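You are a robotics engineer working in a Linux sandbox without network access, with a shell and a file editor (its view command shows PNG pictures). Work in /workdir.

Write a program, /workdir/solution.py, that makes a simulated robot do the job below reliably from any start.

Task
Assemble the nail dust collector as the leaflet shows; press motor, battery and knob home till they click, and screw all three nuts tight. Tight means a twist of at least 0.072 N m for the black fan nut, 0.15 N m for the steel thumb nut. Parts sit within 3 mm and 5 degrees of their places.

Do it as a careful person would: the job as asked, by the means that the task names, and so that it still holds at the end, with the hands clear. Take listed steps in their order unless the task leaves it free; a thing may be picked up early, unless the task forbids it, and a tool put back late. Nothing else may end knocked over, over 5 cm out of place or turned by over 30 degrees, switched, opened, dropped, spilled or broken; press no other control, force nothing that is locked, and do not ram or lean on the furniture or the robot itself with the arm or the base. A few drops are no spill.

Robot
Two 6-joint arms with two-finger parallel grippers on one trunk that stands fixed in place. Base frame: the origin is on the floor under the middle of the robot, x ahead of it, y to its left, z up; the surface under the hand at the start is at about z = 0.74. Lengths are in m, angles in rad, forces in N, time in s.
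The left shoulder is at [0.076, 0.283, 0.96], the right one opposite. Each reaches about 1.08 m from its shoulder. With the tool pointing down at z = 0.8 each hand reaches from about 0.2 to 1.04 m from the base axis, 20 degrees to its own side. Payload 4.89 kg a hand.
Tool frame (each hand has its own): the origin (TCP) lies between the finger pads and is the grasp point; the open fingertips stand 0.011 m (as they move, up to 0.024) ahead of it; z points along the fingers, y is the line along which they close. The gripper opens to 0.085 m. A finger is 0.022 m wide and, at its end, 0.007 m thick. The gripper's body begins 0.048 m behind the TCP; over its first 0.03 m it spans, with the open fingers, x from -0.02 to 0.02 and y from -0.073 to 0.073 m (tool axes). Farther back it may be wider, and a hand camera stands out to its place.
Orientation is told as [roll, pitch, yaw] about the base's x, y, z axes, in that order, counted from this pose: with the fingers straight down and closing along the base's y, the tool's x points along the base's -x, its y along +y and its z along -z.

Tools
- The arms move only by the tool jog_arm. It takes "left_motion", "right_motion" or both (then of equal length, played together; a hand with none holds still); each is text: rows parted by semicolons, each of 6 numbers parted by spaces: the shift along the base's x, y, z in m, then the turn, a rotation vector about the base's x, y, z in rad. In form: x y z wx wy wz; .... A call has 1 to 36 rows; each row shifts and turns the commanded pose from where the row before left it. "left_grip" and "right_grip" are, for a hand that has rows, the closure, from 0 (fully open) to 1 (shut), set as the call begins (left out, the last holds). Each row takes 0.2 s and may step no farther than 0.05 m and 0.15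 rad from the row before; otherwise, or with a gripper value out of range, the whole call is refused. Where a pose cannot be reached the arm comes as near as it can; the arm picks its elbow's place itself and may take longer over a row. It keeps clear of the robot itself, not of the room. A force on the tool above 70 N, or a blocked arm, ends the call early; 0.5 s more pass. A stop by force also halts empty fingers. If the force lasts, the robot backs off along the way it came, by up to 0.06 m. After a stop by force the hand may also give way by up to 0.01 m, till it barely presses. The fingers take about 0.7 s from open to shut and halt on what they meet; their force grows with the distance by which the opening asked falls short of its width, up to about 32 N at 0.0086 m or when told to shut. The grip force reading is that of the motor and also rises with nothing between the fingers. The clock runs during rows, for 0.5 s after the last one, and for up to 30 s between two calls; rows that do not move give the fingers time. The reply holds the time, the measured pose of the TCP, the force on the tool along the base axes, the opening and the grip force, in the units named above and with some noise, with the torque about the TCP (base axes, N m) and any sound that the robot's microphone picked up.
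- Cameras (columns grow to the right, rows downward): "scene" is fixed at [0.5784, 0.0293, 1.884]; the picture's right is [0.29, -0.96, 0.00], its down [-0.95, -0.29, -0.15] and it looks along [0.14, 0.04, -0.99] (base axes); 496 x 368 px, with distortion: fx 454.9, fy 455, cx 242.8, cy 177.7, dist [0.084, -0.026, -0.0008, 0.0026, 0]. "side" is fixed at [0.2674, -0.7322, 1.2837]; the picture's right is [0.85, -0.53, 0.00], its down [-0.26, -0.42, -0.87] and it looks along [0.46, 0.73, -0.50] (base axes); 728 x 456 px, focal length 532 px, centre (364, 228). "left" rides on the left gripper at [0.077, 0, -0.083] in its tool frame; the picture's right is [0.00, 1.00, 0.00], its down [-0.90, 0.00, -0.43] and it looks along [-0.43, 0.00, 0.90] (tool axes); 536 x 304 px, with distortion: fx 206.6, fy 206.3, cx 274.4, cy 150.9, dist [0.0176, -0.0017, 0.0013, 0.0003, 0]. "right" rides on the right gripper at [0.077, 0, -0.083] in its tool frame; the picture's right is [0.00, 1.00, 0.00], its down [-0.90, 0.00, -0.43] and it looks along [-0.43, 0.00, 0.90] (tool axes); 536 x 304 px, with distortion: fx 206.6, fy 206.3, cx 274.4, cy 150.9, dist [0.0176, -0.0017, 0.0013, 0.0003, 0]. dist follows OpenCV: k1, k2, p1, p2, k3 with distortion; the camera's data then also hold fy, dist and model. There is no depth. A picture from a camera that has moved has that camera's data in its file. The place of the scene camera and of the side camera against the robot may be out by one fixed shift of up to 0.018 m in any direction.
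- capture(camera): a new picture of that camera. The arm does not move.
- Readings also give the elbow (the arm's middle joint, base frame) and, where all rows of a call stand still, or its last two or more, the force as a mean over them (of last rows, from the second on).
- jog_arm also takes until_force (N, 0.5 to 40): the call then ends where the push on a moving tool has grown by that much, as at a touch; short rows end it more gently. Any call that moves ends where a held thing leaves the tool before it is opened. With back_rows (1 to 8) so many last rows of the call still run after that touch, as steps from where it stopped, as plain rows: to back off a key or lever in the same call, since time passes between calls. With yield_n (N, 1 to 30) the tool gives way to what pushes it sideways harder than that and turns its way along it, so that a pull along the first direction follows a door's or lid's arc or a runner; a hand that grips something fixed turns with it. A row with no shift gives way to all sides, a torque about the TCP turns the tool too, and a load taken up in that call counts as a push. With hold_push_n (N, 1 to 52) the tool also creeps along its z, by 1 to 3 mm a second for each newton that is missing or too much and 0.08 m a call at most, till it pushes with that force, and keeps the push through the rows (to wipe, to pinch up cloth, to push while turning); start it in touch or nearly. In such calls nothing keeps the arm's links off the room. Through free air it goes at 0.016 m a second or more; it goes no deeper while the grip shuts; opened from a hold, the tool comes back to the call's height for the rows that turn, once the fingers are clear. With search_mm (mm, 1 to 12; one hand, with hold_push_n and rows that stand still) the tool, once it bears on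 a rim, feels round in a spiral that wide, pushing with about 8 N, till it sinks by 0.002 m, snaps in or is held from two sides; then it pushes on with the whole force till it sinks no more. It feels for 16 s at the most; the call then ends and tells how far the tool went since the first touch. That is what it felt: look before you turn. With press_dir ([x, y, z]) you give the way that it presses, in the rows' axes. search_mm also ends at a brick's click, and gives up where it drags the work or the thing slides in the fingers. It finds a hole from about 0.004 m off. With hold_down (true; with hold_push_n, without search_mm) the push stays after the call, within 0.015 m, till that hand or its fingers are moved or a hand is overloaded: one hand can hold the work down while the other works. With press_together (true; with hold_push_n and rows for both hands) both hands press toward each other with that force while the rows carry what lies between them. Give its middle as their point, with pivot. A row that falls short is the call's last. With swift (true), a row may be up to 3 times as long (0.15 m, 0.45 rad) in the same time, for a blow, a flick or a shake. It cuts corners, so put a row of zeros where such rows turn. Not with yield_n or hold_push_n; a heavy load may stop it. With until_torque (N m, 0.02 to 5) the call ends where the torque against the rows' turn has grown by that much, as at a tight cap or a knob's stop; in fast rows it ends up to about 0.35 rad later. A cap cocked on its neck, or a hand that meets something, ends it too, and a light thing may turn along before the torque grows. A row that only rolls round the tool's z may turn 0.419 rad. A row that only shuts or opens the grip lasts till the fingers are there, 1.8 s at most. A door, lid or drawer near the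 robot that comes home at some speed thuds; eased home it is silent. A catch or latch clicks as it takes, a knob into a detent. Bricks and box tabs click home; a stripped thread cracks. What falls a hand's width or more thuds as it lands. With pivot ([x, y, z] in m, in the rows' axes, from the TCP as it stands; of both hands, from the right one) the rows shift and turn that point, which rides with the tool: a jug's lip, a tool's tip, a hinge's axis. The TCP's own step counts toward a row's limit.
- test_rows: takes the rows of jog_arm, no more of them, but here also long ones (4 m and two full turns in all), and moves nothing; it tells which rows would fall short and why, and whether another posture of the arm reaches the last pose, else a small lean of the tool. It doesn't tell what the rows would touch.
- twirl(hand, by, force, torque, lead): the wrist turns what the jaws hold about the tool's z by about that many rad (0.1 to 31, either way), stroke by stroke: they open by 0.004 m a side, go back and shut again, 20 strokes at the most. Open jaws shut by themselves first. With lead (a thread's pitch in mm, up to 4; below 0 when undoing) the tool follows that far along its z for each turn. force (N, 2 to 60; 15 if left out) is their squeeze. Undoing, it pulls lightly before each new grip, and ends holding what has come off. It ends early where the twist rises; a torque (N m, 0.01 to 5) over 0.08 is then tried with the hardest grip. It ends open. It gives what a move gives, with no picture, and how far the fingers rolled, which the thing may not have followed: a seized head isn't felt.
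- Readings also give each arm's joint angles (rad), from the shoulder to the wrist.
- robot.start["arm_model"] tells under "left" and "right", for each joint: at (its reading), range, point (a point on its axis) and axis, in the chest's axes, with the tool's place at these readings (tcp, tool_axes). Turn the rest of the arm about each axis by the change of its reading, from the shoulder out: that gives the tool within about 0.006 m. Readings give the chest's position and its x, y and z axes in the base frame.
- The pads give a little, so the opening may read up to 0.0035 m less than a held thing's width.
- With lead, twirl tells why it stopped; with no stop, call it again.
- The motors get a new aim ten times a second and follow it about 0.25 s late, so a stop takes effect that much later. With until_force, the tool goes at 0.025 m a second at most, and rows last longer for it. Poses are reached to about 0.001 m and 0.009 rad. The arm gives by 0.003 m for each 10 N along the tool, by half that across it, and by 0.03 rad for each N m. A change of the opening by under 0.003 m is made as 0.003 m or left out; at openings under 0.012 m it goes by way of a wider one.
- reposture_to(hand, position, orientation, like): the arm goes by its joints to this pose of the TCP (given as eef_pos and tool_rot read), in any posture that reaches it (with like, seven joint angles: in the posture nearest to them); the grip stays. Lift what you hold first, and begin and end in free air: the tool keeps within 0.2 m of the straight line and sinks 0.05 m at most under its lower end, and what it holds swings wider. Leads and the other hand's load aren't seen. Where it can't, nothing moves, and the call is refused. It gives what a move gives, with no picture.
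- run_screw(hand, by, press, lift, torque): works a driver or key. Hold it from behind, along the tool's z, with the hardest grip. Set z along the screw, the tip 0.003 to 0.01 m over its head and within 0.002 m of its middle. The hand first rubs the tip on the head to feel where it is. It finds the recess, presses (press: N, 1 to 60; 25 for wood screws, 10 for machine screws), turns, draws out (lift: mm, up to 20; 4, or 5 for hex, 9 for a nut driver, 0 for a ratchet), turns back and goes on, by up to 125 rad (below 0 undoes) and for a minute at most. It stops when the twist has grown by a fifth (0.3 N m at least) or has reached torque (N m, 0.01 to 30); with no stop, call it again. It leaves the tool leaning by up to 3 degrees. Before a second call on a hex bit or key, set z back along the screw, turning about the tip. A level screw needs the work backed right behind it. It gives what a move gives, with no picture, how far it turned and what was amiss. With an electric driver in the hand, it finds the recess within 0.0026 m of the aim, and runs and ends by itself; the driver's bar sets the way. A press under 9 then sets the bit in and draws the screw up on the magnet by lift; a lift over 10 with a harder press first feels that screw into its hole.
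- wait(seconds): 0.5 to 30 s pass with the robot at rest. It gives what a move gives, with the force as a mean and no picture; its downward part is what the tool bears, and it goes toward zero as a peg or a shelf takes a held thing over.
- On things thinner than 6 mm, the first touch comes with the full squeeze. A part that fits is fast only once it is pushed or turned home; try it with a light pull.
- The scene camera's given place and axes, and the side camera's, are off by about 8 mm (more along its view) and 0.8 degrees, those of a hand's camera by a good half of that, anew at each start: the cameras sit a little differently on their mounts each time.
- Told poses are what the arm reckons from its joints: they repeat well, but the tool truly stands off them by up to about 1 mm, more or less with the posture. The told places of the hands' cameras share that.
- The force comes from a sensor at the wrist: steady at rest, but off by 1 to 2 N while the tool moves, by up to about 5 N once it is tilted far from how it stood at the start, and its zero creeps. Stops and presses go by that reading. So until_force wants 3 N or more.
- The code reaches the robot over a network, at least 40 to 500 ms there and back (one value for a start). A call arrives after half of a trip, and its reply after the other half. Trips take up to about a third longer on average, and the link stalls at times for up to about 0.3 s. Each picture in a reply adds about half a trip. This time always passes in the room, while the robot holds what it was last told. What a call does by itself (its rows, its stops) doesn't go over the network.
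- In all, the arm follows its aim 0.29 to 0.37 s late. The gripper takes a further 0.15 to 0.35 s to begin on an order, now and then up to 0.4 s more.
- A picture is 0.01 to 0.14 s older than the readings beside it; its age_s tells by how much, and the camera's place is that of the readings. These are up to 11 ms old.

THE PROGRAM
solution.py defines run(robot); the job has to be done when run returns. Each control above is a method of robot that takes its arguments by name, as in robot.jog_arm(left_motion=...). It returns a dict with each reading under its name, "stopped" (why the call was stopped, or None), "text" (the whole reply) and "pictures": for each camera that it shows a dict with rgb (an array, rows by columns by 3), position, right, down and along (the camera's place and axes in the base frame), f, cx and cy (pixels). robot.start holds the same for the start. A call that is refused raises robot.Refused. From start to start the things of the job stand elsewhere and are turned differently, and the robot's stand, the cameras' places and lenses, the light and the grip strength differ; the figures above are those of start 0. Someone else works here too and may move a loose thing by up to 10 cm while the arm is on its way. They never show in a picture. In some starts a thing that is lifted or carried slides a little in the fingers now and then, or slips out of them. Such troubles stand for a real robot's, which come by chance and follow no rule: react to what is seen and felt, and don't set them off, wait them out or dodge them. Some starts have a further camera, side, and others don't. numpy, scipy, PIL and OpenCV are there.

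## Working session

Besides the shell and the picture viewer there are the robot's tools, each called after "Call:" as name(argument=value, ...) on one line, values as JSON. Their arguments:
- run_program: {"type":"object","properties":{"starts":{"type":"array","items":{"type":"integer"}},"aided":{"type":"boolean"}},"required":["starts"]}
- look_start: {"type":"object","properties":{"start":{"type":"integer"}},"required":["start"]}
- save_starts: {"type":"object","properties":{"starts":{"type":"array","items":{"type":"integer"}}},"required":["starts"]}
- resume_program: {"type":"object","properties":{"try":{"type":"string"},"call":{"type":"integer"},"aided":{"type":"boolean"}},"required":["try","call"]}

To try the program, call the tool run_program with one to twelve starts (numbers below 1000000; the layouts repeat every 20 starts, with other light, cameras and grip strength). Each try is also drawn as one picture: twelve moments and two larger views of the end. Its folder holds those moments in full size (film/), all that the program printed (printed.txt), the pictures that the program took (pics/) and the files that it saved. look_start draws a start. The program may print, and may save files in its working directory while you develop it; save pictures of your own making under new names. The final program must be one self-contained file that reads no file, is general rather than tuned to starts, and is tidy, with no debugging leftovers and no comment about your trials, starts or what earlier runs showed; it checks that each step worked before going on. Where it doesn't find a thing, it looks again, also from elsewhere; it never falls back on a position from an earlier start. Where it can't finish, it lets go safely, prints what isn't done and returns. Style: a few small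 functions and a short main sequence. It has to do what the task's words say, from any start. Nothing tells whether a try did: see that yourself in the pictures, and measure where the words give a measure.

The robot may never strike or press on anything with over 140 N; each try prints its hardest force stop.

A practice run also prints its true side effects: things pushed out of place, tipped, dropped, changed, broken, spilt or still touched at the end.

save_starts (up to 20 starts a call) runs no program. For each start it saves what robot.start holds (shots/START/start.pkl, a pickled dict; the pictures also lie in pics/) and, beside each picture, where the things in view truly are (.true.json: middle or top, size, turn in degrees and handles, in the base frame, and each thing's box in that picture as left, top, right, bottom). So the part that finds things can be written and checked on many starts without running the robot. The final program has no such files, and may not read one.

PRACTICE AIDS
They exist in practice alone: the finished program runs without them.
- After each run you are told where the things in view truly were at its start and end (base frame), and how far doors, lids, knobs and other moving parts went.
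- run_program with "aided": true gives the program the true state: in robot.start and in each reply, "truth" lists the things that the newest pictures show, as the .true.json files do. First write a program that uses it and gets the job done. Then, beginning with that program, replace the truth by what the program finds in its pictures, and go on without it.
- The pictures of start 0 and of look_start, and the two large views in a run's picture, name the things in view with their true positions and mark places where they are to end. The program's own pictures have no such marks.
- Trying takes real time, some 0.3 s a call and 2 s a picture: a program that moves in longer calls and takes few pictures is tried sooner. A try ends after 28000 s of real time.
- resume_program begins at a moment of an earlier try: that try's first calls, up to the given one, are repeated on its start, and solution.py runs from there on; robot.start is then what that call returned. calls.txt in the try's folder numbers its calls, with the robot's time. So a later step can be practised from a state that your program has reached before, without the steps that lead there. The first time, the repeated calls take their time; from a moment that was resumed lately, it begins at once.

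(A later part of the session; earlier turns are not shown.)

```bash
cd /workdir && wc -l src/*.py && cat mk && cat src/10_geometry.py src/20_vision.py
```

```text
  146 src/10_geometry.py
  177 src/20_vision.py
  151 src/22_find.py
   92 src/25_models.py
  171 src/30_hand.py
  260 src/40_bench.py
  365 src/50_job.py
 1362 total
#!/bin/bash
cd /workdir; cat src/[0-9]*.py "$@" > solution.py; python3 -m py_compile solution.py
import math
import re
from dataclasses import dataclass, replace
from functools import cache, cached_property
from itertools import product

import cv2
import numpy as np
from scipy.spatial import ConvexHull
from scipy.spatial.transform import Rotation

MM = 0.001
X, Y, Z = np.eye(3)


# ---------------------------------------------------------------- geometry

def turn(vector):
    return Rotation.from_rotvec(vector).as_matrix()


def turn_of(matrix):
    return Rotation.from_matrix(matrix).as_rotvec()


def unit(v):
    return v / (np.linalg.norm(v, axis=-1, keepdims=True) + 1e-12)


def wrap(angle, period=2 * math.pi):
    return (angle + period / 2) % period - period / 2


@dataclass
class Pose:
    p: np.ndarray
    R: np.ndarray

    def __call__(self, points):
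        return np.asarray(points) @ self.R.T + self.p

    def __matmul__(self, other):
        return Pose(self(other.p), self.R @ other.R)

    def inverse(self):
        return Pose(-self.p @ self.R, self.R.T)

    def moved(self, shift):
        return Pose(self.p + shift, self.R)

    def turned(self, vector):
        return Pose(self.p, turn(vector) @ self.R)

    @property
    def yaw(self):
        return math.atan2(self.R[1, 0] - self.R[0, 1], self.R[0, 0] + self.R[1, 1])

    @property
    def tilt(self):
        return math.acos(np.clip(self.R[2, 2], -1, 1))


def upright(x, y, z, yaw=0.0):
    return Pose(np.array([x, y, z], float), turn(Z * yaw))


def disc(radius, x=0, y=0, sides=28):
    a = np.arange(sides) * 2 * math.pi / sides
    return np.c_[x + radius * np.cos(a), y + radius * np.sin(a)]


def plate(length, width, x=0, y=0, corner=0, steps=5):
    """A rectangle's outline, its corners cut (steps=1) or rounded."""
    a = np.linspace(0, math.pi / 2, steps + 1 if corner else 1)
    q = np.c_[length / 2 + corner * (np.cos(a) - 1), width / 2 + corner * (np.sin(a) - 1)]
    return np.vstack([q, q[::-1] * [-1, 1], -q, q[::-1] * [1, -1]]) + [x, y]


def at(outline, z):
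    return np.c_[outline, np.full(len(outline), z)] * MM


def prism(outline, low, high):
    return np.vstack([at(outline, low), at(outline, high)])


def beyond(planes, points):
    return (points @ planes[:, :-1].T + planes[:, -1]).max(1)


class Shape:
    """A thing's edges, from convex solids and flat marks; screens only hide edges."""

    def __init__(self, solids=(), marks=(), screens=(), spacing=1.5):
        self.solids, self.marks, self.screens = list(solids), list(marks), list(screens)
        edges, self.hulls = [], []
        for k, points in enumerate([*solids, *screens]):
            hull = ConvexHull(points)
            self.hulls.append(np.unique(hull.equations.round(7), axis=0))
            normals = hull.equations[:, :3]
            for i, j in np.argwhere(hull.neighbors > np.arange(len(normals))[:, None]):
                a, b = points[np.delete(hull.simplices[i], j)]
                n, m = normals[i], normals[hull.neighbors[i, j]]
                if k < len(solids) and n @ m < 0.9999:
                    edges.append((a, b, n, m))
        for mark in marks:
            n = unit(np.cross(mark[1] - mark[0], mark[2] - mark[1]))
            edges += [(a, b, n, n) for a, b in zip(mark, np.roll(mark, -1, 0))]
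        rows = []
        for a, b, n, m in edges:
            length = np.linalg.norm(b - a)
            count = max(1, round(length / (spacing * MM)))
            rows += [np.r_[a + (b - a) * (i + 0.5) / count, (b - a) / length, n, m, length / count]
                     for i in range(count)]
        self.points, self.tangents, self.n, self.m, self.lengths = np.hsplit(np.array(rows), [3, 6, 9, 12])
        crease = (self.n * self.m).sum(1)
        self.sharp = (crease < 0.8) | (crease > 0.9999)
        self.corners = np.vstack([*solids, *screens, *marks])
        self.bounds = np.unique(ConvexHull(self.corners).equations.round(7), axis=0)
        self.middle = (self.corners.min(0) + self.corners.max(0)) / 2
        self.radius = np.linalg.norm((self.corners - self.middle)[:, :2], axis=1).max()

    def distance(self, points):
        """How far the points are outside the shape's convex wrapping."""
        return beyond(self.bounds, points)

    def clearance(self, points):
        """The least distance of the points from the solids themselves, 0.01 at most."""
        near = points[self.distance(points) < 0.01]
        return min(beyond(planes, near).min(initial=0.01) for planes in self.hulls)

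    def hides(self, points, eye, depth=0.4 * MM):
        rays, hidden = unit(eye - points), np.zeros(len(points), bool)
        for planes in self.hulls:
            slope = rays @ planes[:, :3].T
            t = -(points @ planes[:, :3].T + planes[:, 3]) / np.where(abs(slope) < 1e-9, 1e-9, slope)
            enter = np.where(slope <= -1e-9, t, 0).max(1).clip(0)
            hidden |= np.where(slope > -1e-9, t, 9).min(1) - enter > depth
        return hidden

    def visible(self, eye, most=9999):
        rays = unit(eye - self.points)
        front, other = (self.n * rays).sum(1) > 0.03, (self.m * rays).sum(1) > 0.03
        index = np.flatnonzero((front ^ other) | (front & self.sharp))
        index = index[::len(index) // most + 1]
        return index[~self.hides(self.points[index] + rays[index] * 0.2 * MM, eye)]


# ---------------------------------------------------------------- pictures and fitting

class View:
    """One picture, with the pose of its camera corrected by the hand's mount."""

    def __init__(self, picture, eye):
        self.rgb = np.asarray(picture["rgb"], np.uint8)
        self.image = cv2.GaussianBlur(np.sqrt(self.rgb.astype(np.float32) + 6) * 16, (0, 0), 0.6)
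        axes = np.c_[picture["right"], picture["down"], picture["along"]]
        self.told = Pose(np.array(picture["position"], float), Rotation.from_matrix(axes).as_matrix())
        self.f = np.array([picture["f"], picture.get("fy", picture["f"])])
        self.centre = np.array([picture["cx"], picture["cy"]])
        self.dist = np.array(picture.get("dist", np.zeros(5)), float)
        self.eye, self.tool = eye, None
        self.free = np.ones(self.rgb.shape[:2], np.uint8)

    @property
    def pose(self):
        return self.told @ self.eye.mount

    def pixels(self, local):
        x, y = (local[:, :2] / local[:, 2:].clip(0.01)).clip(-2.2, 2.2).T
        k1, k2, p1, p2, k3 = self.dist
        r = x * x + y * y
        s = 1 + r * (k1 + r * (k2 + r * k3))
        return np.c_[x * s + 2 * p1 * x * y + p2 * (r + 2 * x * x),
                     y * s + 2 * p2 * x * y + p1 * (r + 2 * y * y)] * self.f + self.centre

    def project(self, points):
        return self.pixels(self.pose.inverse()(points))

    def sample(self, image, px, border=cv2.BORDER_REPLICATE):
        return cv2.remap(image, px.astype(np.float32), None, cv2.INTER_LINEAR, borderMode=border)

    def sees(self, px):
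        return self.sample(self.free, px[None], cv2.BORDER_CONSTANT)[0] > 0

    def silhouette(self, points):
        mask = np.zeros_like(self.free)
        return cv2.fillConvexPoly(mask, cv2.convexHull(self.project(points).round().astype(np.int32)), 1)

    def blank(self, *solids):
        """Leaves what these solids hide out of all further use."""
        for points in solids:
            self.free[self.silhouette(points) > 0] = 0
        self.free = cv2.erode(self.free, np.ones((5, 5), np.uint8), borderValue=0)

    def cast(self):
        """The tint of the brightest things in the picture."""
        seen = self.rgb[self.free > 0] + 6.0
        return np.median(tint(seen[seen.sum(1) >= np.percentile(seen.sum(1), 96)]), axis=0)

    @cached_property
    def colours(self):
        """For each material, how much each pixel looks like it, from 0 to 1."""
        rgb = cv2.GaussianBlur(self.rgb.astype(np.float32), (0, 0), 0.7) + 6
        seen = rgb[self.free > 0]
        greys = seen[(abs(tint(seen) - self.eye.white - [0.03, 0]) < 0.2).all(1)]
        if not len(greys):
            greys = seen
        logs = np.log(rgb / np.median(greys[tint(greys)[:, 1] >= np.median(tint(greys)[:, 1])], axis=0))
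        red, blue, light = logs[..., 0] - logs[..., 1], logs[..., 2] - logs[..., 1], logs.mean(2)
        around = cv2.medianBlur(self.rgb, 41).astype(np.float32) + 6
        power, upright_edge, slanted_edge = (cv2.GaussianBlur(part, (0, 0), 2.0) for part in self.gradients)
        rounded = power - np.hypot(upright_edge, slanted_edge)
        grey, coppery = ramp(np.hypot(red, blue / 2), 0.2, 0.1), ramp(red + 0.22 * blue, 0.13, 0.22)
        black = ramp(np.log(rgb.max(2) / around.max(2).clip(np.median(seen) / 1.5)), -0.5, -1.0)
        yellow = ramp(blue, -1.0, -1.4) * (1 - coppery) * ramp(light, -1.2, -0.8)
        return dict(white=grey * ramp(light, 0.05, 0.25), steel=grey * rounded / (rounded + 150), black=black,
                    battery=np.maximum(ramp(np.log(rgb.max(2) / np.median(seen)), -0.7, -1.1), yellow),
                    blue=ramp(blue, 0.15, 0.35) * ramp(red, -0.1, -0.4),
                    green=ramp(red, -0.55, -0.85) * ramp(blue, 0.1, 0),
                    pink=ramp(red, 0.12, 0.22) * ramp(blue, -0.2, -0.1), copper=coppery * ramp(blue, -0.06, -0.16),
                    wood=ramp(blue, -0.2, -0.4) * ramp(red, 0, 0.1) * (1 - coppery))

    @cached_property
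    def gradients(self):
        gx, gy = (cv2.Sobel(self.image, -1, *axis) / 6 for axis in ((1, 0), (0, 1)))
        return (gy * gy + gx * gx).sum(2), (gy * gy - gx * gx).sum(2), -2 * (gx * gy).sum(2)

    @cached_property
    def edges(self):
        """For eight directions, how near each pixel is to an edge that runs that way."""
        _, upright_edge, slanted_edge = self.gradients
        maps = []
        for angle in np.arange(8) * math.pi / 4:
            power = (upright_edge * math.cos(angle) + slanted_edge * math.sin(angle)).clip(0)
            maps.append(cv2.GaussianBlur(power / (power + 60), (0, 0), 1.2) * self.free)
        return np.pad(maps, ((0, 0), (1, 1), (1, 1)))


def tint(rgb):
    return np.log(rgb[:, ::2] / rgb[:, 1:2])


def ramp(value, zero, one):
    return ((value - zero) / (one - zero)).clip(0, 1)


def edge_profiles(view, shape, pose, offsets):
    """The colour steps across each visible edge of the shape, and how those edges move."""
    camera = view.pose
    index = shape.visible(pose.inverse()(camera.p))
    relative = camera.inverse() @ pose
    local = relative(shape.points[index])
    px = view.pixels(local)
    along = view.pixels(local + shape.tangents[index] @ relative.R.T * shape.lengths[index]) - px
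    keep = view.sees(px) & (local[:, 2] > 0.03) if len(px) else np.zeros(0, bool)
    if not keep.any():
        return None
    local, px, along = local[keep], px[keep], along[keep]
    normal = unit(along[:, ::-1] * [1, -1])
    line = px[:, None] + normal[:, None] * offsets[:, None]
    step = sum(view.sample(view.image, line + (along * s + normal * 0.7)[:, None])
               - view.sample(view.image, line + (along * s - normal * 0.7)[:, None]) for s in (-0.3, 0.3))
    pull = np.c_[normal, -(normal * local[:, :2]).sum(1) / local[:, 2]] * view.f[0] / local[:, 2:]
    return np.linalg.norm(step, axis=2) / 3.5, np.linalg.norm(along, axis=1), local, pull


def edge_offsets(view, shape, pose, reach):
    offsets = np.arange(-reach, reach + 0.01, 0.5)
    found = edge_profiles(view, shape, pose, offsets)
    if found is None:
        return None
    steps, lengths, local, pull = found
    peaks = (steps[:, 1:-1] >= steps[:, :-2]) & (steps[:, 1:-1] > steps[:, 2:])
    merit = peaks * np.sqrt(steps[:, 1:-1]) * np.exp(-(offsets[1:-1] / reach) ** 2)
    rows, best = np.arange(len(steps)), merit.argmax(1) + 1
    a, b, c = steps[rows, best - 1], steps[rows, best], steps[rows, best + 1]
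    offset = offsets[best] + (0.25 * (a - c) / np.minimum(a - 2 * b + c, -1e-6)).clip(-0.3, 0.3)
    return offset, peaks.any(1) * b * b / (b * b + 30), lengths, local, pull


def edge_match(views, shape, pose):
    """The share of the shape's visible edges that the pictures bear out."""
    good = total = 0.0
    for view in views:
        found = edge_offsets(view, shape, pose, 2)
        if found:
            offset, strength, lengths = found[:3]
            good += (lengths * strength * np.exp(-(offset / 0.8) ** 2)).sum()
            total += lengths.sum()
    return good / (total + 10)


def fit(views, shape, pose, slack, reaches=(6, 4, 3, 2, 2, 2), eye=None):
    """Moves the pose, within about its slack, onto the pictured edges; with an eye, its mount too."""
    start = pose
    stiffness = 1 / np.r_[slack, [6 * MM] * 3, [0.012] * 3] ** 2
    for reach in reaches:
        A, b = [], []
        for view in views:
            found = edge_offsets(view, shape, pose, reach)
            if found:
                offset, strength, lengths, local, pull = found
                camera = view.pose
                world = pull @ camera.R.T
                A.append(np.c_[world, np.cross(camera(local) - pose.p, world),
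                               -pull * (view.eye is eye), -np.cross(local, pull) * (view.eye is eye)])
                b.append(np.c_[offset, strength * lengths])
        if not A:
            break
        count = 12 if eye else 6
        A, (offset, weight), prior = np.vstack(A)[:, :count], np.vstack(b).T, stiffness[:count]
        drift = np.r_[pose.p - start.p, turn_of(pose.R @ start.R.T)]
        if eye:
            drift = np.r_[drift, eye.mount.p, turn_of(eye.mount.R)]
        x = np.zeros(count)
        for _ in range(5):
            w = weight / (1 + ((offset - A @ x) / (0.22 * reach)) ** 2) ** 2
            x = np.linalg.solve(A.T @ (A * w[:, None]) + np.diag(prior), A.T @ (w * offset) - prior * drift)
        pose = pose.moved(x[:3]).turned(x[3:6])
        if eye:
            eye.mount = eye.mount @ Pose(x[6:9], turn(x[9:]))
    return pose
```

```bash
cd /workdir && cat src/22_find.py src/25_models.py
```

```text
# ---------------------------------------------------------------- finding things

TABLE = 0.74
FLOORS = (TABLE + 8 * MM, TABLE)
LIKELY, SURE = 0.33, 0.62
FREELY = [5 * MM, 5 * MM, 4 * MM, 0.2, 0.2, 0.2]
RESTING = [5 * MM, 5 * MM, 0.2 * MM, 0.001, 0.001, 0.2]
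ON_TABLE = [0.01, 0.01, 0.02 * MM, 0.0001, 0.0001, 0.1]


@dataclass(eq=False)
class Kind:
    name: str
    shape: Shape
    colour: str
    period: float = 0.0         # the least turn that leaves it unchanged; 0 if it is round
    leans: tuple = (0,)         # the tilts at which it is sought
    handle: int = 0             # which of its solids the fingers take
    two_faced: bool = False     # it looks much the same upside down
    shelves: tuple = ()         # heights at which another thing may come to lie on it

    def attitudes(self, lean):
        """The ways in which it may lie at that lean."""
        step = min(0.5, 6 * MM / self.shape.radius)
        return [turn(Z * yaw) @ turn(Y * lean) @ turn(Z * side)
                for side in np.arange(0, self.period * bool(lean) or 0.1, math.pi / 4)
                for yaw in np.arange(0, 2 * math.pi if lean else self.period or 0.1, step)]


@dataclass(eq=False)
class Thing:
    kind: Kind
    pose: Pose
    score: float = 0.0
    views: tuple = ()

    @property
    def middle(self):
        return self.pose(self.kind.shape.middle)

    @property
    def corners(self):
        return self.pose(self.kind.shape.corners)

    def distance(self, points):
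        return self.kind.shape.distance(self.pose.inverse()(points))

    def clearance(self, points):
        return self.kind.shape.clearance(self.pose.inverse()(points))

    def hides(self, point, eye):
        return self.kind.shape.hides(*(self.pose.inverse()(p) for p in ([point], eye)))[0]

    def flipped(self):
        return replace(self, pose=self.pose @ Pose(2 * self.kind.shape.middle, turn(X * math.pi)))


def best_views(views, point, count=3):
    def merit(view):
        ray = point - view.pose.p
        return view.sees(view.project(point + at(disc(15, sides=6), 0))).mean() * -ray[2] / (ray @ ray)
    return [view for view in sorted(views, key=merit, reverse=True)[:count] if merit(view) > 0]


def patches(views, kind, area, height):
    """Places in the area where the kind's colour makes a patch of about its size, with their strength, strongest first."""
    size = min(kind.shape.radius, 0.1)
    cell = max(2.5 * MM, size / 10)
    grid = np.mgrid[area[0][0]:area[1][0]:cell, area[0][1]:area[1][1]:cell, height:height + 1].T[0]
    total, weight = np.zeros((2, *grid.shape[:2]))
    for view in views:
        px, ray = view.project(grid.reshape(-1, 3)).reshape(len(grid), -1, 2), grid - view.pose.p
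        trust = view.sample(view.free, px, cv2.BORDER_CONSTANT) * (ray[..., 2] / (ray * ray).sum(2)) ** 4
        total += trust * view.sample(view.colours[kind.colour], px)
        weight += trust
    inner, outer = (cv2.GaussianBlur(total / (weight + 1e-3), (0, 0), k * size / cell) for k in (0.5, 1.2))
    response, window = inner - 0.8 * outer, np.ones((2 * round(size / cell) + 1,) * 2, np.uint8)
    peaks = (response == cv2.dilate(response, window)) & (response > 0.03)
    return sorted(zip(grid[peaks], response[peaks]), key=lambda pair: -pair[1])


def slide_scores(views, shape, pose, shifts):
    """How well the pictures bear out the shape's edges, for each shift of its pose."""
    total, seen = np.zeros(len(shifts)), np.full(len(shifts), 25.0)
    for view in views:
        camera = view.pose
        index, relative = shape.visible(pose.inverse()(camera.p), 70), camera.inverse() @ pose
        local = relative(shape.points[index])
        px = view.pixels(local)
        along = view.pixels(local + shape.tangents[index] @ relative.R.T * MM) - px
        way = np.round(np.arctan2(along[:, 1], along[:, 0]) * 8 / math.pi).astype(int) % 8
        x, y, z = local.T.astype(np.float32)[:, None] + (shifts @ camera.R).T.astype(np.float32)[..., None]
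        warp = (px + 1.5 - local[:, :2] / local[:, 2:] * view.f).astype(np.float32)
        u, v = ((w / z * view.f[i] + warp[:, i]).clip(0, view.free.shape[1 - i] + 1).astype(int)
                for i, w in enumerate((x, y)))
        total += view.edges[way, v, u].sum(1)
        seen += np.pad(view.free, 1)[v, u].sum(1)
    return total / seen


def guesses(views, shape, attitudes, point, span, floors):
    """Poses near the point that rest on one of the floors, the best borne out first."""
    steps = np.arange(-span, span, 1.6 * np.linalg.norm(point - views[0].pose.p) / views[0].f[0])
    shifts = np.stack(np.meshgrid(steps, steps, floors), -1).reshape(-1, 3) - floors[0] * Z
    scored = []
    for R in attitudes:
        pose = Pose(np.r_[(point - R @ shape.middle)[:2], floors[0] - (shape.corners @ R[2]).min(initial=0)], R)
        scores = slide_scores(views, shape, pose, shifts)
        scored.append((scores.max(), pose.moved(shifts[scores.argmax()])))
    return [pose for _, pose in sorted(scored, key=lambda pair: -pair[0])]


def judged(views, kind, pose, floors=FLOORS):
    """The thing as fitted from this pose on, with its score; level if it may be, on the first floor if in doubt."""
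    shape = kind.shape
    pose = fit(views, shape, pose, FREELY, (9, 7, 5, 4, 3, 2, 2) if shape.radius > 0.06 else (4, 3, 2, 2, 2))
    match = edge_match(views, shape, pose)
    if pose.tilt < 0.4:
        floor = min(floors, key=lambda z: abs(z - pose.p[2]) + 3 * MM * (z != floors[0]))
        level = upright(*pose(shape.middle)[:2], floor, pose.yaw)
        refitted = fit(views, shape, level, RESTING, (3, 2, 2))
        if 1.12 * edge_match(views, shape, refitted) > match:
            pose, match = upright(*refitted.p[:2], floor, refitted.yaw), 1.12 * edge_match(views, shape, refitted)
        elif pose.tilt * shape.radius < 2.2 * MM and abs(pose.p[2] - floor) < 5 * MM:
            pose = level
    masks = [view.silhouette(pose(shape.corners)) & view.free for view in views]
    share = sum((view.colours[kind.colour] * mask).sum() for view, mask in zip(views, masks)) / (np.sum(masks) + 1)
    return Thing(kind, pose, match * min(1, share / 0.2), views)


def best_of(things):
    return max(things, key=lambda thing: thing.score, default=None)


def recognise(views, kind, area, others=(), floors=FLOORS, least=LIKELY):
    """The best match for the kind in the area, apart from the other things, or None."""
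    shape, merits = kind.shape, {}
    places = [(point, strength) for point, strength in patches(views, kind, area, np.mean(floors) + shape.middle[2])
              if all(other.distance(point[None]) > 4 * MM for other in others)]
    for point, strength in places[:6]:
        near = best_views(views, point)
        for lean in kind.leans if near else ():
            for pose in guesses(near, shape, kind.attitudes(lean), point, 6 * MM + 0.65 * shape.radius, floors)[:3]:
                thing = judged(near, kind, pose, floors)
                if thing.score > least:
                    merits[thing] = thing.score * strength ** 0.5
            if merits and best_of(merits).score > SURE + 0.12 * (lean != kind.leans[-1]):
                return best_of(merits)
    return max(merits, key=merits.get, default=None)


# ---------------------------------------------------------------- the kit (mm, z up from each foot)

WELL, BAY, DIAL, STUD_Y, DECK = (-42, 0), (72.4, 23.6), (72.1, -54.9), 73, 70

DECK_MARKS = [at(plate(224, 164, corner=10), DECK), at(plate(40.2, 60.2, *BAY), DECK)] + [
    at(disc(1.2, DIAL[0] + 18 * math.cos(a), DIAL[1] + 18 * math.sin(a), 8), DECK)
    for a in np.radians([-30, 10, 50, 90, 130])]
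WELL_MARKS = [at(plate(124.3, 124.3, *WELL), DECK)]
SOCKET_MARKS = [at(plate(47, 47, *WELL, 10.8, 1), 9), at(plate(38.3, 38.3, *WELL, 8.2, 1), 9)]
WELL_WALLS = [prism(plate(10, 130, WELL[0] + s * 62), 2, 61) for s in (-1, 1)] + [
    prism(plate(130, 10, WELL[0], s * 62), 2, 61) for s in (-1, 1)]
STUDS = [prism(disc(2.5, WELL[0], s * STUD_Y, 12), DECK, 99) for s in (-1, 1)]
CASE = [prism(plate(*block), 0, DECK)
        for block in ((7.6, 164, -108.2), (91.6, 164, 66.2), (224, 19.6, 0, -72.2), (224, 19.6, 0, 72.2))]
HOUSING = Shape(STUDS, DECK_MARKS + WELL_MARKS + SOCKET_MARKS, WELL_WALLS + CASE, spacing=3)
BLADE = np.array([[25, 6.5, 11.8], [25, -6.5, 0], [51.7, -11, 0], [51.7, 11, 11.8]])
BLADES = [np.vstack([BLADE + [0, 0.6, -0.6], BLADE - [0, 0.6, -0.6]]) * MM @ turn(Z * k * math.pi / 4)
          for k in range(8)]
SLOPE = Pose(np.zeros(3), turn(X * math.pi / 3))
PANELS = [SLOPE(at(plate(100.5, 88, 100.5 * i - 151, 88 * j + 52), 0)) for i in range(4) for j in range(3)]
SHEET = SLOPE(at(plate(420, 303, 0, 151.5), 0))
ANY_LEAN = (0, 0.6, math.pi / 2)


def bore(radius, low, high):
    return [at(disc(radius, sides=14), high), at(disc(radius, sides=14), low)[::-1]]


SHAPES = dict(
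    housing=HOUSING,
    leaflet=Shape([], [SHEET, *PANELS], [np.vstack([SHEET, at(plate(420, 193, 0, 96.5), 0)])], 10),
    board=Shape([prism(plate(260, 260, corner=6), 0, 8)], spacing=6),
    grille=Shape([prism(plate(140, 164, corner=9), 0, 20), prism(plate(47, 14.5), 20, 33)],
                 [at(plate(126, 126), 20)] + [at(disc(2.8, 0, s * STUD_Y, 14), 20) for s in (-1, 1)], spacing=3),
    filter=Shape([prism(plate(124, 124), 0, 11.5), prism(plate(14, 40), 11.5, 23.5)],
                 [at(plate(49, 112, s * 31.5), 11.5) for s in (-1, 1)], spacing=3),
    impeller=Shape([prism(disc(26), 0, 11), prism(disc(12.6), 11, 25.5), *BLADES], bore(2.6, 0, 25.5), spacing=2.5),
    pad=Shape([np.vstack([prism(plate(55.5, 95.5, corner=11.7), 0.8, 18), at(plate(46.8, 86.5, corner=7.7), 28)])],
              spacing=2),
    battery=Shape([prism(plate(37.8, 59.8), 1.8, 42.5)], [at(plate(26.9, 45), 44.5)], spacing=2),
    motor=Shape([prism(plate(37.6, 37.6, corner=8, steps=1), 0, 16), prism(disc(2.5, sides=12), 18, 43)],
                [at(disc(11.7), 18)]),
    knob=Shape([prism(disc(12.7), 0, 15)]),
    fan_nut=Shape([prism(disc(9.7), 1.2, 13)], bore(3.1, 1.2, 13)),
    thumb_nut=Shape([np.vstack([at(disc(11.6), 0.3), at(disc(11.1), 13)])], bore(2.8, 0.3, 13)))

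# The parts are sought in this order, the least mistakable first.
KINDS = {name: Kind(name, SHAPES[name], *looks, **more) for name, looks, more in [
    ("housing", ("white", 2 * math.pi), dict(shelves=(3, 10, DECK + 1, DECK + 20))),
    ("leaflet", ("white", 2 * math.pi), {}),
    ("board", ("wood", math.pi / 2), {}),
    ("grille", ("copper", math.pi, (0, 0.5)), dict(handle=1, shelves=(20,))),
    ("filter", ("green", math.pi, (0, 0.6)), dict(handle=1, shelves=(11.5,))),
    ("impeller", ("blue", math.pi / 4, (0, 0.6)), dict(handle=1)),
    ("pad", ("pink", math.pi, (0, 0.2, 0.8, math.pi / 2)), dict(two_faced=True, shelves=(28,))),
    ("battery", ("battery", math.pi, (0, 0.35, math.pi / 2)), dict(two_faced=True)),
    ("motor", ("steel", math.pi / 2, (0, 0.3, math.pi / 2, 2.12)), {}),
    ("knob", ("copper", 0, ANY_LEAN), dict(two_faced=True)),
    ("fan_nut", ("black", 0, ANY_LEAN), dict(two_faced=True)),
    ("thumb_nut", ("steel", 0, ANY_LEAN), dict(two_faced=True))]}


@dataclass(eq=False)
class Step:
    """One part of the leaflet's order. Lengths are in mm."""
    name: str
    seat: tuple         # its foot in the housing's frame
    width: float        # between the fingers
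    tips: float         # the fingertips above its foot
    meets: float        # how far above the seat it may first touch
    rests: float = 0    # how far above the seat it stops once it has found its way in
    across: float = 0   # the way the fingers close, from its own x (rad)
    click: bool = False
    twist: float = 0    # the least twist of a tight nut (N m)

    @property
    def kind(self):
        return KINDS[self.name]


STEPS = [Step("motor", (*WELL, 7), 38, 8, 6, 1.5, click=True),
         Step("impeller", (*WELL, 16.5), 25.6, 14, 28),
         Step("fan_nut", (*WELL, 42.5), 19.8, 3, 9, 4.5, twist=0.072),
         Step("filter", (*WELL, 61.3), 14, 13, 9),
         Step("grille", (*WELL, DECK), 14, 22, 30, across=math.pi / 2),
         Step("thumb_nut", (WELL[0], -STUD_Y, 90), 24, 2.5, 10, 4.5, twist=0.15),
         Step("thumb_nut", (WELL[0], STUD_Y, 90), 24, 2.5, 10, 4.5, twist=0.15),
         Step("battery", (*BAY, 40), 38, 33, 30, 10, click=True),
         Step("pad", (*BAY, DECK), 56, 10, 1),
         Step("knob", (*DIAL, DECK), 26, 5, 11, 9, click=True)]
```

```bash
cd /workdir && cat src/30_hand.py
```

```text
# ---------------------------------------------------------------- the hands

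DOWN = np.diag([-1.0, 1.0, -1.0])
CAMERA = Pose(np.array([0.07686, 0, -0.0831]),
              Rotation.from_matrix([[0, -0.9027, -0.4302], [1, 0, 0], [0, -0.4302, 0.9027]]).as_matrix())
OPEN = 0.0851
WRIST, REACH = 0.242, 0.805
SWING = 2.35
STILL = np.zeros(6)


class Trouble(Exception):
    def __init__(self, why, dropped=None):
        super().__init__(why)
        self.dropped = dropped


def tip_reach(opening):
    """How far the fingertips stand ahead of the TCP."""
    return np.interp(opening / MM, [0, 25, 38, 48, 59, 72, 85], [24, 23.8, 22.7, 21.3, 19.1, 15.6, 10.9]) * MM


def finger_solids(opening):
    w, tip = opening / MM / 2, tip_reach(opening) / MM
    for s in (-1, 1):
        yield prism(plate(22, 7, 0, s * (w + 3.5)), tip - 38, tip)
        yield np.vstack([at(plate(15, 6, 0, s * (w + 7)), tip - 6),
                         prism(plate(28, 22, 0, s * (w + 13)), tip - 58, tip - 38)])
        yield np.vstack([prism(plate(30, 14, 0, s * (w + 23)), tip - 52, tip - 44), at(plate(40, 52, 0, s * 48), -70)])


@cache
def hand_points(opening):
    """Points all over the fingers, the wrist and the camera, in the tool's frame."""
    wrist, camera = prism(disc(45, sides=8), -220, -75), prism(plate(44, 44, 80), -125, -72)
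    return Shape([*finger_solids(opening), wrist, camera], spacing=6).points


def facing(yaw, pitch=0.0):
    return turn(Z * yaw) @ turn(Y * pitch) @ DOWN


def heading(tool_R):
    return Pose(None, tool_R @ DOWN).yaw


class Hand:
    """One arm with its gripper and camera; its load is a thing in the tool's frame."""

    def __init__(self, robot, side, sounds):
        self.robot, self.side, self.sounds = robot, side, sounds
        self.sign = 1 if side == "left" else -1
        self.shoulder = np.add(robot.start["chest position"], robot.start["arm_model"][side]["point"][0])
        self.mount, self.white, self.camera_offsets, self.casts = upright(0, 0, 0), None, [], []
        self.load = None
        self.read(robot.start)
        self.aim = self.pose

    def call(self, control, **arguments):
        try:
            reply = control(**arguments)
        except self.robot.Refused as refusal:
            raise Trouble(refusal)
        self.sounds.extend(re.findall("snap|pop", str(reply.get("heard"))))
        return reply

    def read(self, reply):
        rot = Rotation.from_euler("xyz", reply[self.side + "_tool_rot"]).as_matrix()
        self.pose = Pose(np.array(reply[self.side + "_eef_pos"], float), rot @ DOWN)
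        self.opening = reply[self.side + "_grip_width"]
        self.twist = reply[self.side + "_wrist_torque"][2]

    def jog(self, rows, opening=None, **options):
        """Plays the rows; returns why they were stopped, or None."""
        if opening is not None:
            options[self.side + "_grip"] = float(np.clip(1 - opening / OPEN, 0, 1))
        options[self.side + "_motion"] = "; ".join(" ".join(f"{v:.5f}" for v in row) for row in rows)
        reply = self.call(self.robot.jog_arm, **options)
        self.read(reply)
        for row in rows:
            self.aim = self.aim.moved(row[:3]).turned(row[3:])
        trust = 1.0 if reply["stopped"] or "hold_push_n" in options else 0.4 * (not np.any(rows[-1]))
        self.aim = self.aim.moved(trust * (self.pose.p - self.aim.p)).turned(
            trust * turn_of(self.pose.R @ self.aim.R.T))
        if self.load and (self.opening < 8 * MM or "left the tool" in str(reply["stopped"])):
            load = self.let_go(16 * MM)
            raise Trouble(f"the {load.kind.name} slipped out", Thing(load.kind, self.pose @ load.pose))
        return reply["stopped"]

    def poses_along(self, goals, step):
        """A way through the goals; the wrist turns by way of straight ahead, never past its end."""
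        poses = [self.aim]
        for goal in goals:
            here = poses[-1]
            yaw, swing = heading(here.R), heading(goal.R) - heading(here.R)
            lean = turn(-Z * yaw) @ here.R
            tip, shift = turn_of(turn(-Z * (yaw + swing)) @ goal.R @ lean.T), goal.p - here.p
            count = math.ceil(max(np.linalg.norm(shift) / step, math.hypot(swing, *tip) / 0.135) - 1e-6)
            poses += [Pose(here.p + shift * t, turn(Z * (yaw + swing * t)) @ turn(tip * t) @ lean)
                      for t in np.linspace(0, 1, count + 1)[1:]]
        return poses

    def rows_along(self, goals, step):
        poses = self.poses_along(goals, step)
        return [np.r_[b.p - a.p, turn_of(b.R @ a.R.T)] for a, b in zip(poses, poses[1:])]

    def go(self, *goals, step=0.04, opening=None):
        rows = self.rows_along(goals, step) + [STILL]
        for i in range(0, len(rows), 36):
            stopped = self.jog(rows[i:i + 36], opening)
            if stopped:
                raise Trouble(stopped)

    def feel(self, goal, force=5, step=1.5 * MM):
        """Moves gently toward the goal; tells whether it touched something."""
        rows = self.rows_along([goal], step) or [STILL]
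        return any(self.jog(rows[i:i + 36], until_force=force) for i in range(0, len(rows), 36))

    def push(self, force, **search):
        self.jog([STILL] * 10, hold_push_n=force, **search)

    def roll(self, angle, **options):
        """Turns about the tool's own axis, clockwise from above; returns why it was stopped, or None."""
        count = max(1, math.ceil(abs(angle) / 0.4))
        return self.jog([np.r_[0, 0, 0, self.aim.R[:, 2] * angle / count]] * count, **options)

    def set_opening(self, opening):
        self.jog([STILL] * 4, opening)

    def let_go(self, gap=8 * MM):
        load, self.load = self.load, None
        self.set_opening(self.opening + gap)
        return load

    def body(self):
        """Points all over the hand and its load, in the tool's frame."""
        points = hand_points(round(self.opening, 2))
        return np.vstack([points, self.load.corners, self.load.pose(self.load.kind.shape.points)]) if self.load else points

    def bearing(self, pose):
        """The way in which the arm points when the tool has this pose."""
        x, y, _ = pose(-Z * WRIST) - self.shoulder
        return math.atan2(y, x) + self.sign * math.asin(0.134 / max(0.134, math.hypot(x, y)))

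    def joints(self, pose):
        """The wrist's three joints when the tool has this pose; the forearm ends at the last."""
        across = turn(Z * self.bearing(pose)) @ Y
        return np.cumsum([pose(-Z * WRIST), -0.1 * unit(np.cross(pose.R[:, 2], across)), 0.127 * self.sign * across], 0)

    def stretch(self, pose):
        return np.linalg.norm(self.joints(pose)[-1] - self.shoulder)

    def leftmost(self, pose):
        return max(self.joints(pose)[-1, 1] + 0.054, pose(self.body())[:, 1].max())

    def within_reach(self, pose):
        way = (self.shoulder - pose.p) * [1, 1, 0]
        return pose.moved(unit(way) * max(0, self.stretch(pose) - REACH + 0.02))

    def look(self):
        view = View(self.call(self.robot.capture, camera=self.side)["pictures"][self.side], self)
        self.camera_offsets.append(view.told.p - self.pose(CAMERA.p))
        view.told = view.told.moved(-np.median(self.camera_offsets[-9:], axis=0))
        view.tool = view.told @ CAMERA.inverse()
        view.free[-len(view.free) // 9:] = 0
        view.blank(*(view.tool(solid) for solid in finger_solids(self.opening)))
        self.casts.append(view.cast())
        self.white = np.median(self.casts[:9], axis=0)
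        return view
```

```bash
cd /workdir && cat src/40_bench.py
```

```text
# ---------------------------------------------------------------- what stands where

OVER_ALL = TABLE + 0.12
HIGH = TABLE + 0.31
AROUND_HOUSING = [((0, 0.08), 0.22, 0, 0.1), ((0, -0.08), 0.22, 0, 0.1), ((0, 0), 0.2, -1.4, 0),
                  ((0, 0), 0.2, 0, -0.45), ((0, 0), 0.2, 1.4, 0.3), ((0.02, 0), 0.18, 0, 0.44)]
AROUND_PART = [(0.9, -0.25), (-0.9, -0.25), (0, 0.25), (1.4, 0.15), (-1.4, 0.15), (0, 0.6),
               (2.0, -0.1), (-2.0, -0.1), (0.2, -0.15), (0.7, 0.4), (-0.7, 0.4)]


class Bench:
    """The table as last seen, and the moves that need to know of it."""

    def __init__(self, robot):
        sounds = []
        self.hands = [Hand(robot, side, sounds) for side in ("right", "left")]
        self.hand = self.housing = self.leaflet = None
        self.boards, self.loose, self.done, self.decoys, self.fumbles = [], [], [], [], []
        self.wall, self.surveys = math.inf, 0

    @property
    def fixtures(self):
        return [thing for thing in (self.housing, self.leaflet, *self.boards) if thing]

    def seat(self, step):
        return self.housing.pose @ upright(*np.multiply(step.seat, MM))

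    def park(self, hand):
        self.travel(hand, Pose(np.array([0.45, 0.38 * hand.sign, HIGH]), DOWN), OPEN)

    def use(self, hand):
        if self.hand not in (None, hand):
            self.park(self.hand)
        self.hand = hand
        return hand

    def rise(self, points):
        """How far the points have to go up, or may come down, to pass just over what is near them."""
        shortfall = TABLE - points[:, 2].min()
        for thing in [self.housing, *self.boards, *self.loose]:
            near = beyond(ConvexHull(thing.corners[:, :2]).equations, points[:, :2]) < 0.025
            shortfall = max(shortfall, thing.corners[:, 2].max() - points[near, 2].min(initial=math.inf))
        return shortfall + 0.015

    def way(self, hand, corners):
        """Poses along the corners: an empty hand goes over everything, a load no higher than it must."""
        body, poses = hand.body(), hand.poses_along(corners, 0.02 if hand.load else 0.035)
        needed = [pose.p[2] + (self.rise(pose(body)) if hand.load else max(0, OVER_ALL - pose(body)[:, 2].min()))
                  for pose in poses]
        heights = np.minimum(np.maximum.accumulate(needed), np.maximum.accumulate(needed[::-1])[::-1])
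        return [pose.moved(Z * (z - pose.p[2])) for pose, z in zip(poses, heights)]

    def travel(self, hand, goal, opening=None):
        """Takes the hand to the goal by a short and low way that keeps clear of the leaflet."""
        def price(way):
            room = np.array([self.leaflet.distance(pose(hand.body())).min() for pose in way])
            return 1000 * (0.02 - room).clip(0).sum() + sum(pose.p[2] - TABLE for pose in way)

        ways = [self.way(hand, [hand.aim.moved(-X * back), goal.moved(-X * back), goal]) for back in (0, 0.05, 0.12)]
        way = min(ways, key=price) if self.leaflet else ways[0]
        if way[0].p[2] > hand.aim.p[2] + MM:
            hand.go(way[0], step=0.015)
        hand.go(*way[1:], step=0.025 if hand.load else 0.045, opening=opening)
        if abs(way[-1].p[2] - goal.p[2]) > MM:
            hand.go(goal, step=0.015)

    def look_from(self, hand, pose):
        while hand.leftmost(pose) > self.wall - 0.025:
            pose = pose.moved(-Y * 0.005)
        pose = hand.within_reach(pose)
        while self.leaflet and self.leaflet.distance(pose(hand_points(OPEN))).min() < 0.02:
            pose = pose.moved([-0.01, 0, 0.005])
        self.travel(hand, pose, OPEN)
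        return hand.look()

    def look_at(self, hand, point, distance, yaw, pitch):
        R = facing(yaw, pitch)
        return self.look_from(hand, Pose(point - R @ CAMERA(Z * distance), R))

    def look_down(self, hand, places, yaw=0.0):
        return [self.look_from(hand, Pose(np.array([np.clip(x, 0.33, 0.82), y * hand.sign, HIGH]), facing(yaw, 0.15)))
                for x, y in places]

    def find_housing(self, hand):
        kind = self.housing.kind if self.housing else KINDS["housing"]
        for y, yaw in ((0.1, 0), (0.0, 0.5), (0.05, -0.5)):
            views = self.look_down(hand, [(x, y) for x in (0.45, 0.62, 0.79)], yaw)
            found = recognise(views, kind, [[0.3, -0.35], [1.1, 0.35]], floors=[TABLE], least=0.45)
            if found:
                self.housing = replace(found, pose=upright(*found.pose.p[:2], TABLE, found.pose.yaw), views=())
                return
        raise Trouble("the housing is not to be seen")

    def find_wall(self, hand):
        """The wall at the table's left end shows as a dark seam."""
        x, ys = self.housing.pose.p[0], np.arange(0.4, 0.85, 0.002)
        view, = self.look_down(hand, [(x - 0.22, 0.27)])
        grid = np.stack(np.meshgrid(np.arange(x - 0.3, x + 0.05, 0.005), ys, TABLE), -1).reshape(-1, 3)
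        px = view.project(grid).reshape(len(ys), -1, 2)
        light, seen = np.log(view.sample(view.image, px).mean(2)), view.sample(view.free, px, cv2.BORDER_CONSTANT)
        dip = ((np.minimum(light[12:], light[:-12]) - light[6:-6]).clip(-0.03, 0.03) * seen[12:] * seen[:-12]).mean(1)
        if dip.max() > 0.005:
            self.wall = ys[6 + dip.argmax()]

    def calibrate(self, hand):
        """Learns how the hand's camera sits on its mount, from pictures all round the housing."""
        middle = self.housing.pose(Z * 0.06)
        views = [self.look_at(hand, middle + [x, y * hand.sign, 0], *how) for (x, y), *how in AROUND_HOUSING]
        pose = fit(views, HOUSING, self.housing.pose, ON_TABLE, (14, 12, 10, 8, 6, 4, 3, 2, 2, 2), eye=hand)
        self.housing = replace(self.housing, pose=upright(*pose.p[:2], TABLE, pose.yaw), views=views[2:])
        return edge_match(views, HOUSING, pose) > 0.4

    def refit_housing(self, views):
        shape = self.housing.kind.shape
        pose = fit(views, shape, self.housing.pose, RESTING, (7, 5, 4, 3, 2, 2))
        if min(edge_match([view], shape, pose) for view in views) < 0.25:
            return False
        self.housing = replace(self.housing, pose=upright(*pose.p[:2], TABLE, pose.yaw), views=views)
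        return True

    def see_housing(self, hand):
        """Looks where exactly the housing stands now; returns the pictures."""
        for _ in range(3):
            views = [self.look_at(hand, self.housing.pose(Z * 0.06), 0.21, *how) for how in ((0.7, 0), (-0.7, 0.3))]
            if self.refit_housing(views):
                return views
            self.find_housing(hand)
        raise Trouble("the housing is not to be made out")

    def survey(self, hand):
        x, shift = self.housing.pose.p[0], 0.03 * (self.surveys % 3)
        places = [(x - 0.25, 0.36), (x - 0.07, 0.4), (x + 0.12, 0.36), (x + 0.12, 0.12), (x - 0.07, 0.08), (x - 0.25, 0.12)]
        return self.look_down(hand, np.add(places, [-shift, shift]))

    def find_leaflet(self, views):
        kind, point = KINDS["leaflet"], self.housing.pose.p + [0.25, 0, 0.1]
        near = sorted(views, key=lambda view: np.linalg.norm(view.tool.p - point))[:4]
        facing_us = [turn(Z * (yaw - math.pi / 2)) for yaw in np.arange(-0.3, 0.31, 0.02)]
        poses = [fit(near, kind.shape, pose, ON_TABLE, (9, 7, 5, 4, 3, 2, 2))
                 for pose in guesses(near, kind.shape, facing_us, point, 0.16, [TABLE])[:3]]
        self.leaflet = best_of(Thing(kind, pose, edge_match(near, kind.shape, pose)) for pose in poses)

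    def find_boards(self, views):
        for side in (-0.68, 0.68):
            half = self.housing.pose.p[:2] + np.sort([[-0.36, 0], [0.28, side]], axis=0)
            self.boards += filter(None, [recognise(views, KINDS["board"], half, floors=[TABLE])])

    def known_besides(self, kind):
        return [self.leaflet, *self.loose, *(decoy for decoy in self.decoys[-2:] if decoy.kind is kind)]

    def take_stock(self, views):
        """Finds the parts that are still to be fitted."""
        self.loose, self.surveys = [], self.surveys + 1
        area = self.housing.pose.p[:2] + [[-0.36, -0.68], [0.28, 0.68]]
        for step in sorted(STEPS[len(self.done):], key=lambda step: list(KINDS).index(step.name)):
            others = [self.housing, *self.known_besides(step.kind)]
            self.loose += filter(None, [recognise(views, step.kind, area, others, least=0.22)])

    def get_to_know(self):
        for hand in self.hands:
            self.park(hand)
        views = []
        for hand in self.hands:
            self.use(hand)
            if not self.housing:
                self.find_housing(hand)
            if not self.calibrate(hand):
                hand.mount = upright(0, 0, 0)
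                self.find_housing(hand)
                if not self.calibrate(hand):
                    raise Trouble(f"the {hand.side} camera does not make out the housing")
            if hand.side == "left":
                self.find_wall(hand)
            views += self.survey(hand)
        self.find_leaflet(views)
        self.find_boards(views)
        self.take_stock(views)

    def whereabouts(self, kind):
        """The likeliest place of such a part; where the table shows none, it may lie on the housing."""
        if all(thing.kind is not kind for thing in self.loose):
            order = sorted(self.hands, key=lambda hand: hand is not self.hand)
            self.take_stock([view for hand in order for view in self.survey(self.use(hand))])
        things = [thing for thing in self.loose if thing.kind is kind]
        if not things:
            self.decoys = []
        return max(things, key=lambda thing: thing.score or 1, default=Thing(kind, self.housing.pose))

    def forget(self, thing):
        self.loose = [other for other in self.loose if other is not thing]

    def look_round(self, hand, place, skip):
        """Three pictures of the place, from sides where the housing doesn't hide it."""
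        for z in (0.015, 0.045, 0.11):
            point = np.r_[place, TABLE + z]
            sides = [how for how in AROUND_PART if not self.housing.hides(point, point - facing(*how) @ CAMERA.R[:, 2])]
            if len(sides) > 2:
                break
        return [self.look_at(hand, point, 0.23, *sides[(3 * skip + i) % len(sides)]) for i in range(3)]

    def search(self, views, thing):
        """The thing where it was or near there: on the table, or else on or in something that stands there."""
        kind, place, others = thing.kind, np.r_[thing.middle[:2], TABLE + 4 * MM], self.known_besides(thing.kind)
        floors = FLOORS if any(board.distance(place[None]) < 0 for board in self.boards) else FLOORS[::-1]
        found = judged(views, kind, thing.pose, floors)
        searches = [(place[:2] + [[-0.15], [0.15]], [self.housing, *others], floors, LIKELY)]
        others += [Thing(kind, self.seat(step)) for step in self.done if step.kind is kind]
        for host in (self.housing, *self.loose):
            searches += [([host.corners.min(0), host.corners.max(0)], [other for other in others if other is not host],
                          [host.pose.p[2] + shelf * MM], 0.45)
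                         for shelf in host.kind.shelves if host.distance(place[None]) < 0.05]
        for search in searches:
            if found.score < SURE:
                found = best_of(filter(None, [found, recognise(views, kind, *search)]))
        turned_over = kind.two_faced and not thing.score and found.pose.R[:, 2] @ thing.pose.R[:, 2] < -0.1
        return found.flipped() if turned_over else found

    def inspect(self, hand, thing):
        """Looks at a loose thing from close by; returns it as it lies now, or None."""
        self.forget(thing)
        misses = len(self.fumbles)
        for _ in range(4):
            seen = self.search(self.look_round(hand, thing.middle[:2], misses), thing)
            if seen.score < LIKELY:
                misses += 1
            elif math.dist(seen.middle[:2], thing.middle[:2]) > 0.03:
                thing = replace(seen, score=thing.score)
            else:
                self.loose.append(seen)
                return seen
        self.decoys += [thing] * bool(thing.score)
        return None

    def fumbled(self, thing, tool, why):
        """Notes a grasp that failed; after three, the thing is taken to be something else."""
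        self.fumbles.append(tool)
        if len(self.fumbles) % 3 == 0:
            self.forget(thing)
            self.decoys.append(thing)
        return Trouble(f"the {thing.kind.name} {why}")

    def free_spot(self, radius):
        """A place in front of the housing with room for a thing of this radius."""
        x, y, _ = self.housing.pose.p
        spots = np.mgrid[x - 0.3 + radius:x - 0.1:0.01, y - 0.18:y + 0.18:0.01, TABLE:TABLE + 1].reshape(3, -1).T
        room = np.min([thing.distance(spots + Z * 4 * MM) for thing in self.fixtures + self.loose], axis=0)
        return spots[np.argmax(room.clip(0, radius + 0.07) - 0.1 * abs(spots[:, 1]) - 0.02 * abs(spots[:, 0] - x + 0.21))]

    def record(self, step):
        """From now on the part belongs to the housing's shape."""
        self.done.append(step)
        shape, part, seat = self.housing.kind.shape, step.kind.shape, upright(*np.multiply(step.seat, MM))
        solids, marks = [seat(solid) for solid in part.solids], [seat(mark) for mark in part.marks]
        if step.name == "grille":
            shape = Shape(shape.solids + solids, shape.marks + marks, shape.screens, spacing=3)
        else:
            shape = Shape(shape.solids, shape.marks, shape.screens + [np.vstack(solids)], spacing=3)
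        self.housing = replace(self.housing, kind=replace(self.housing.kind, shape=shape))
```

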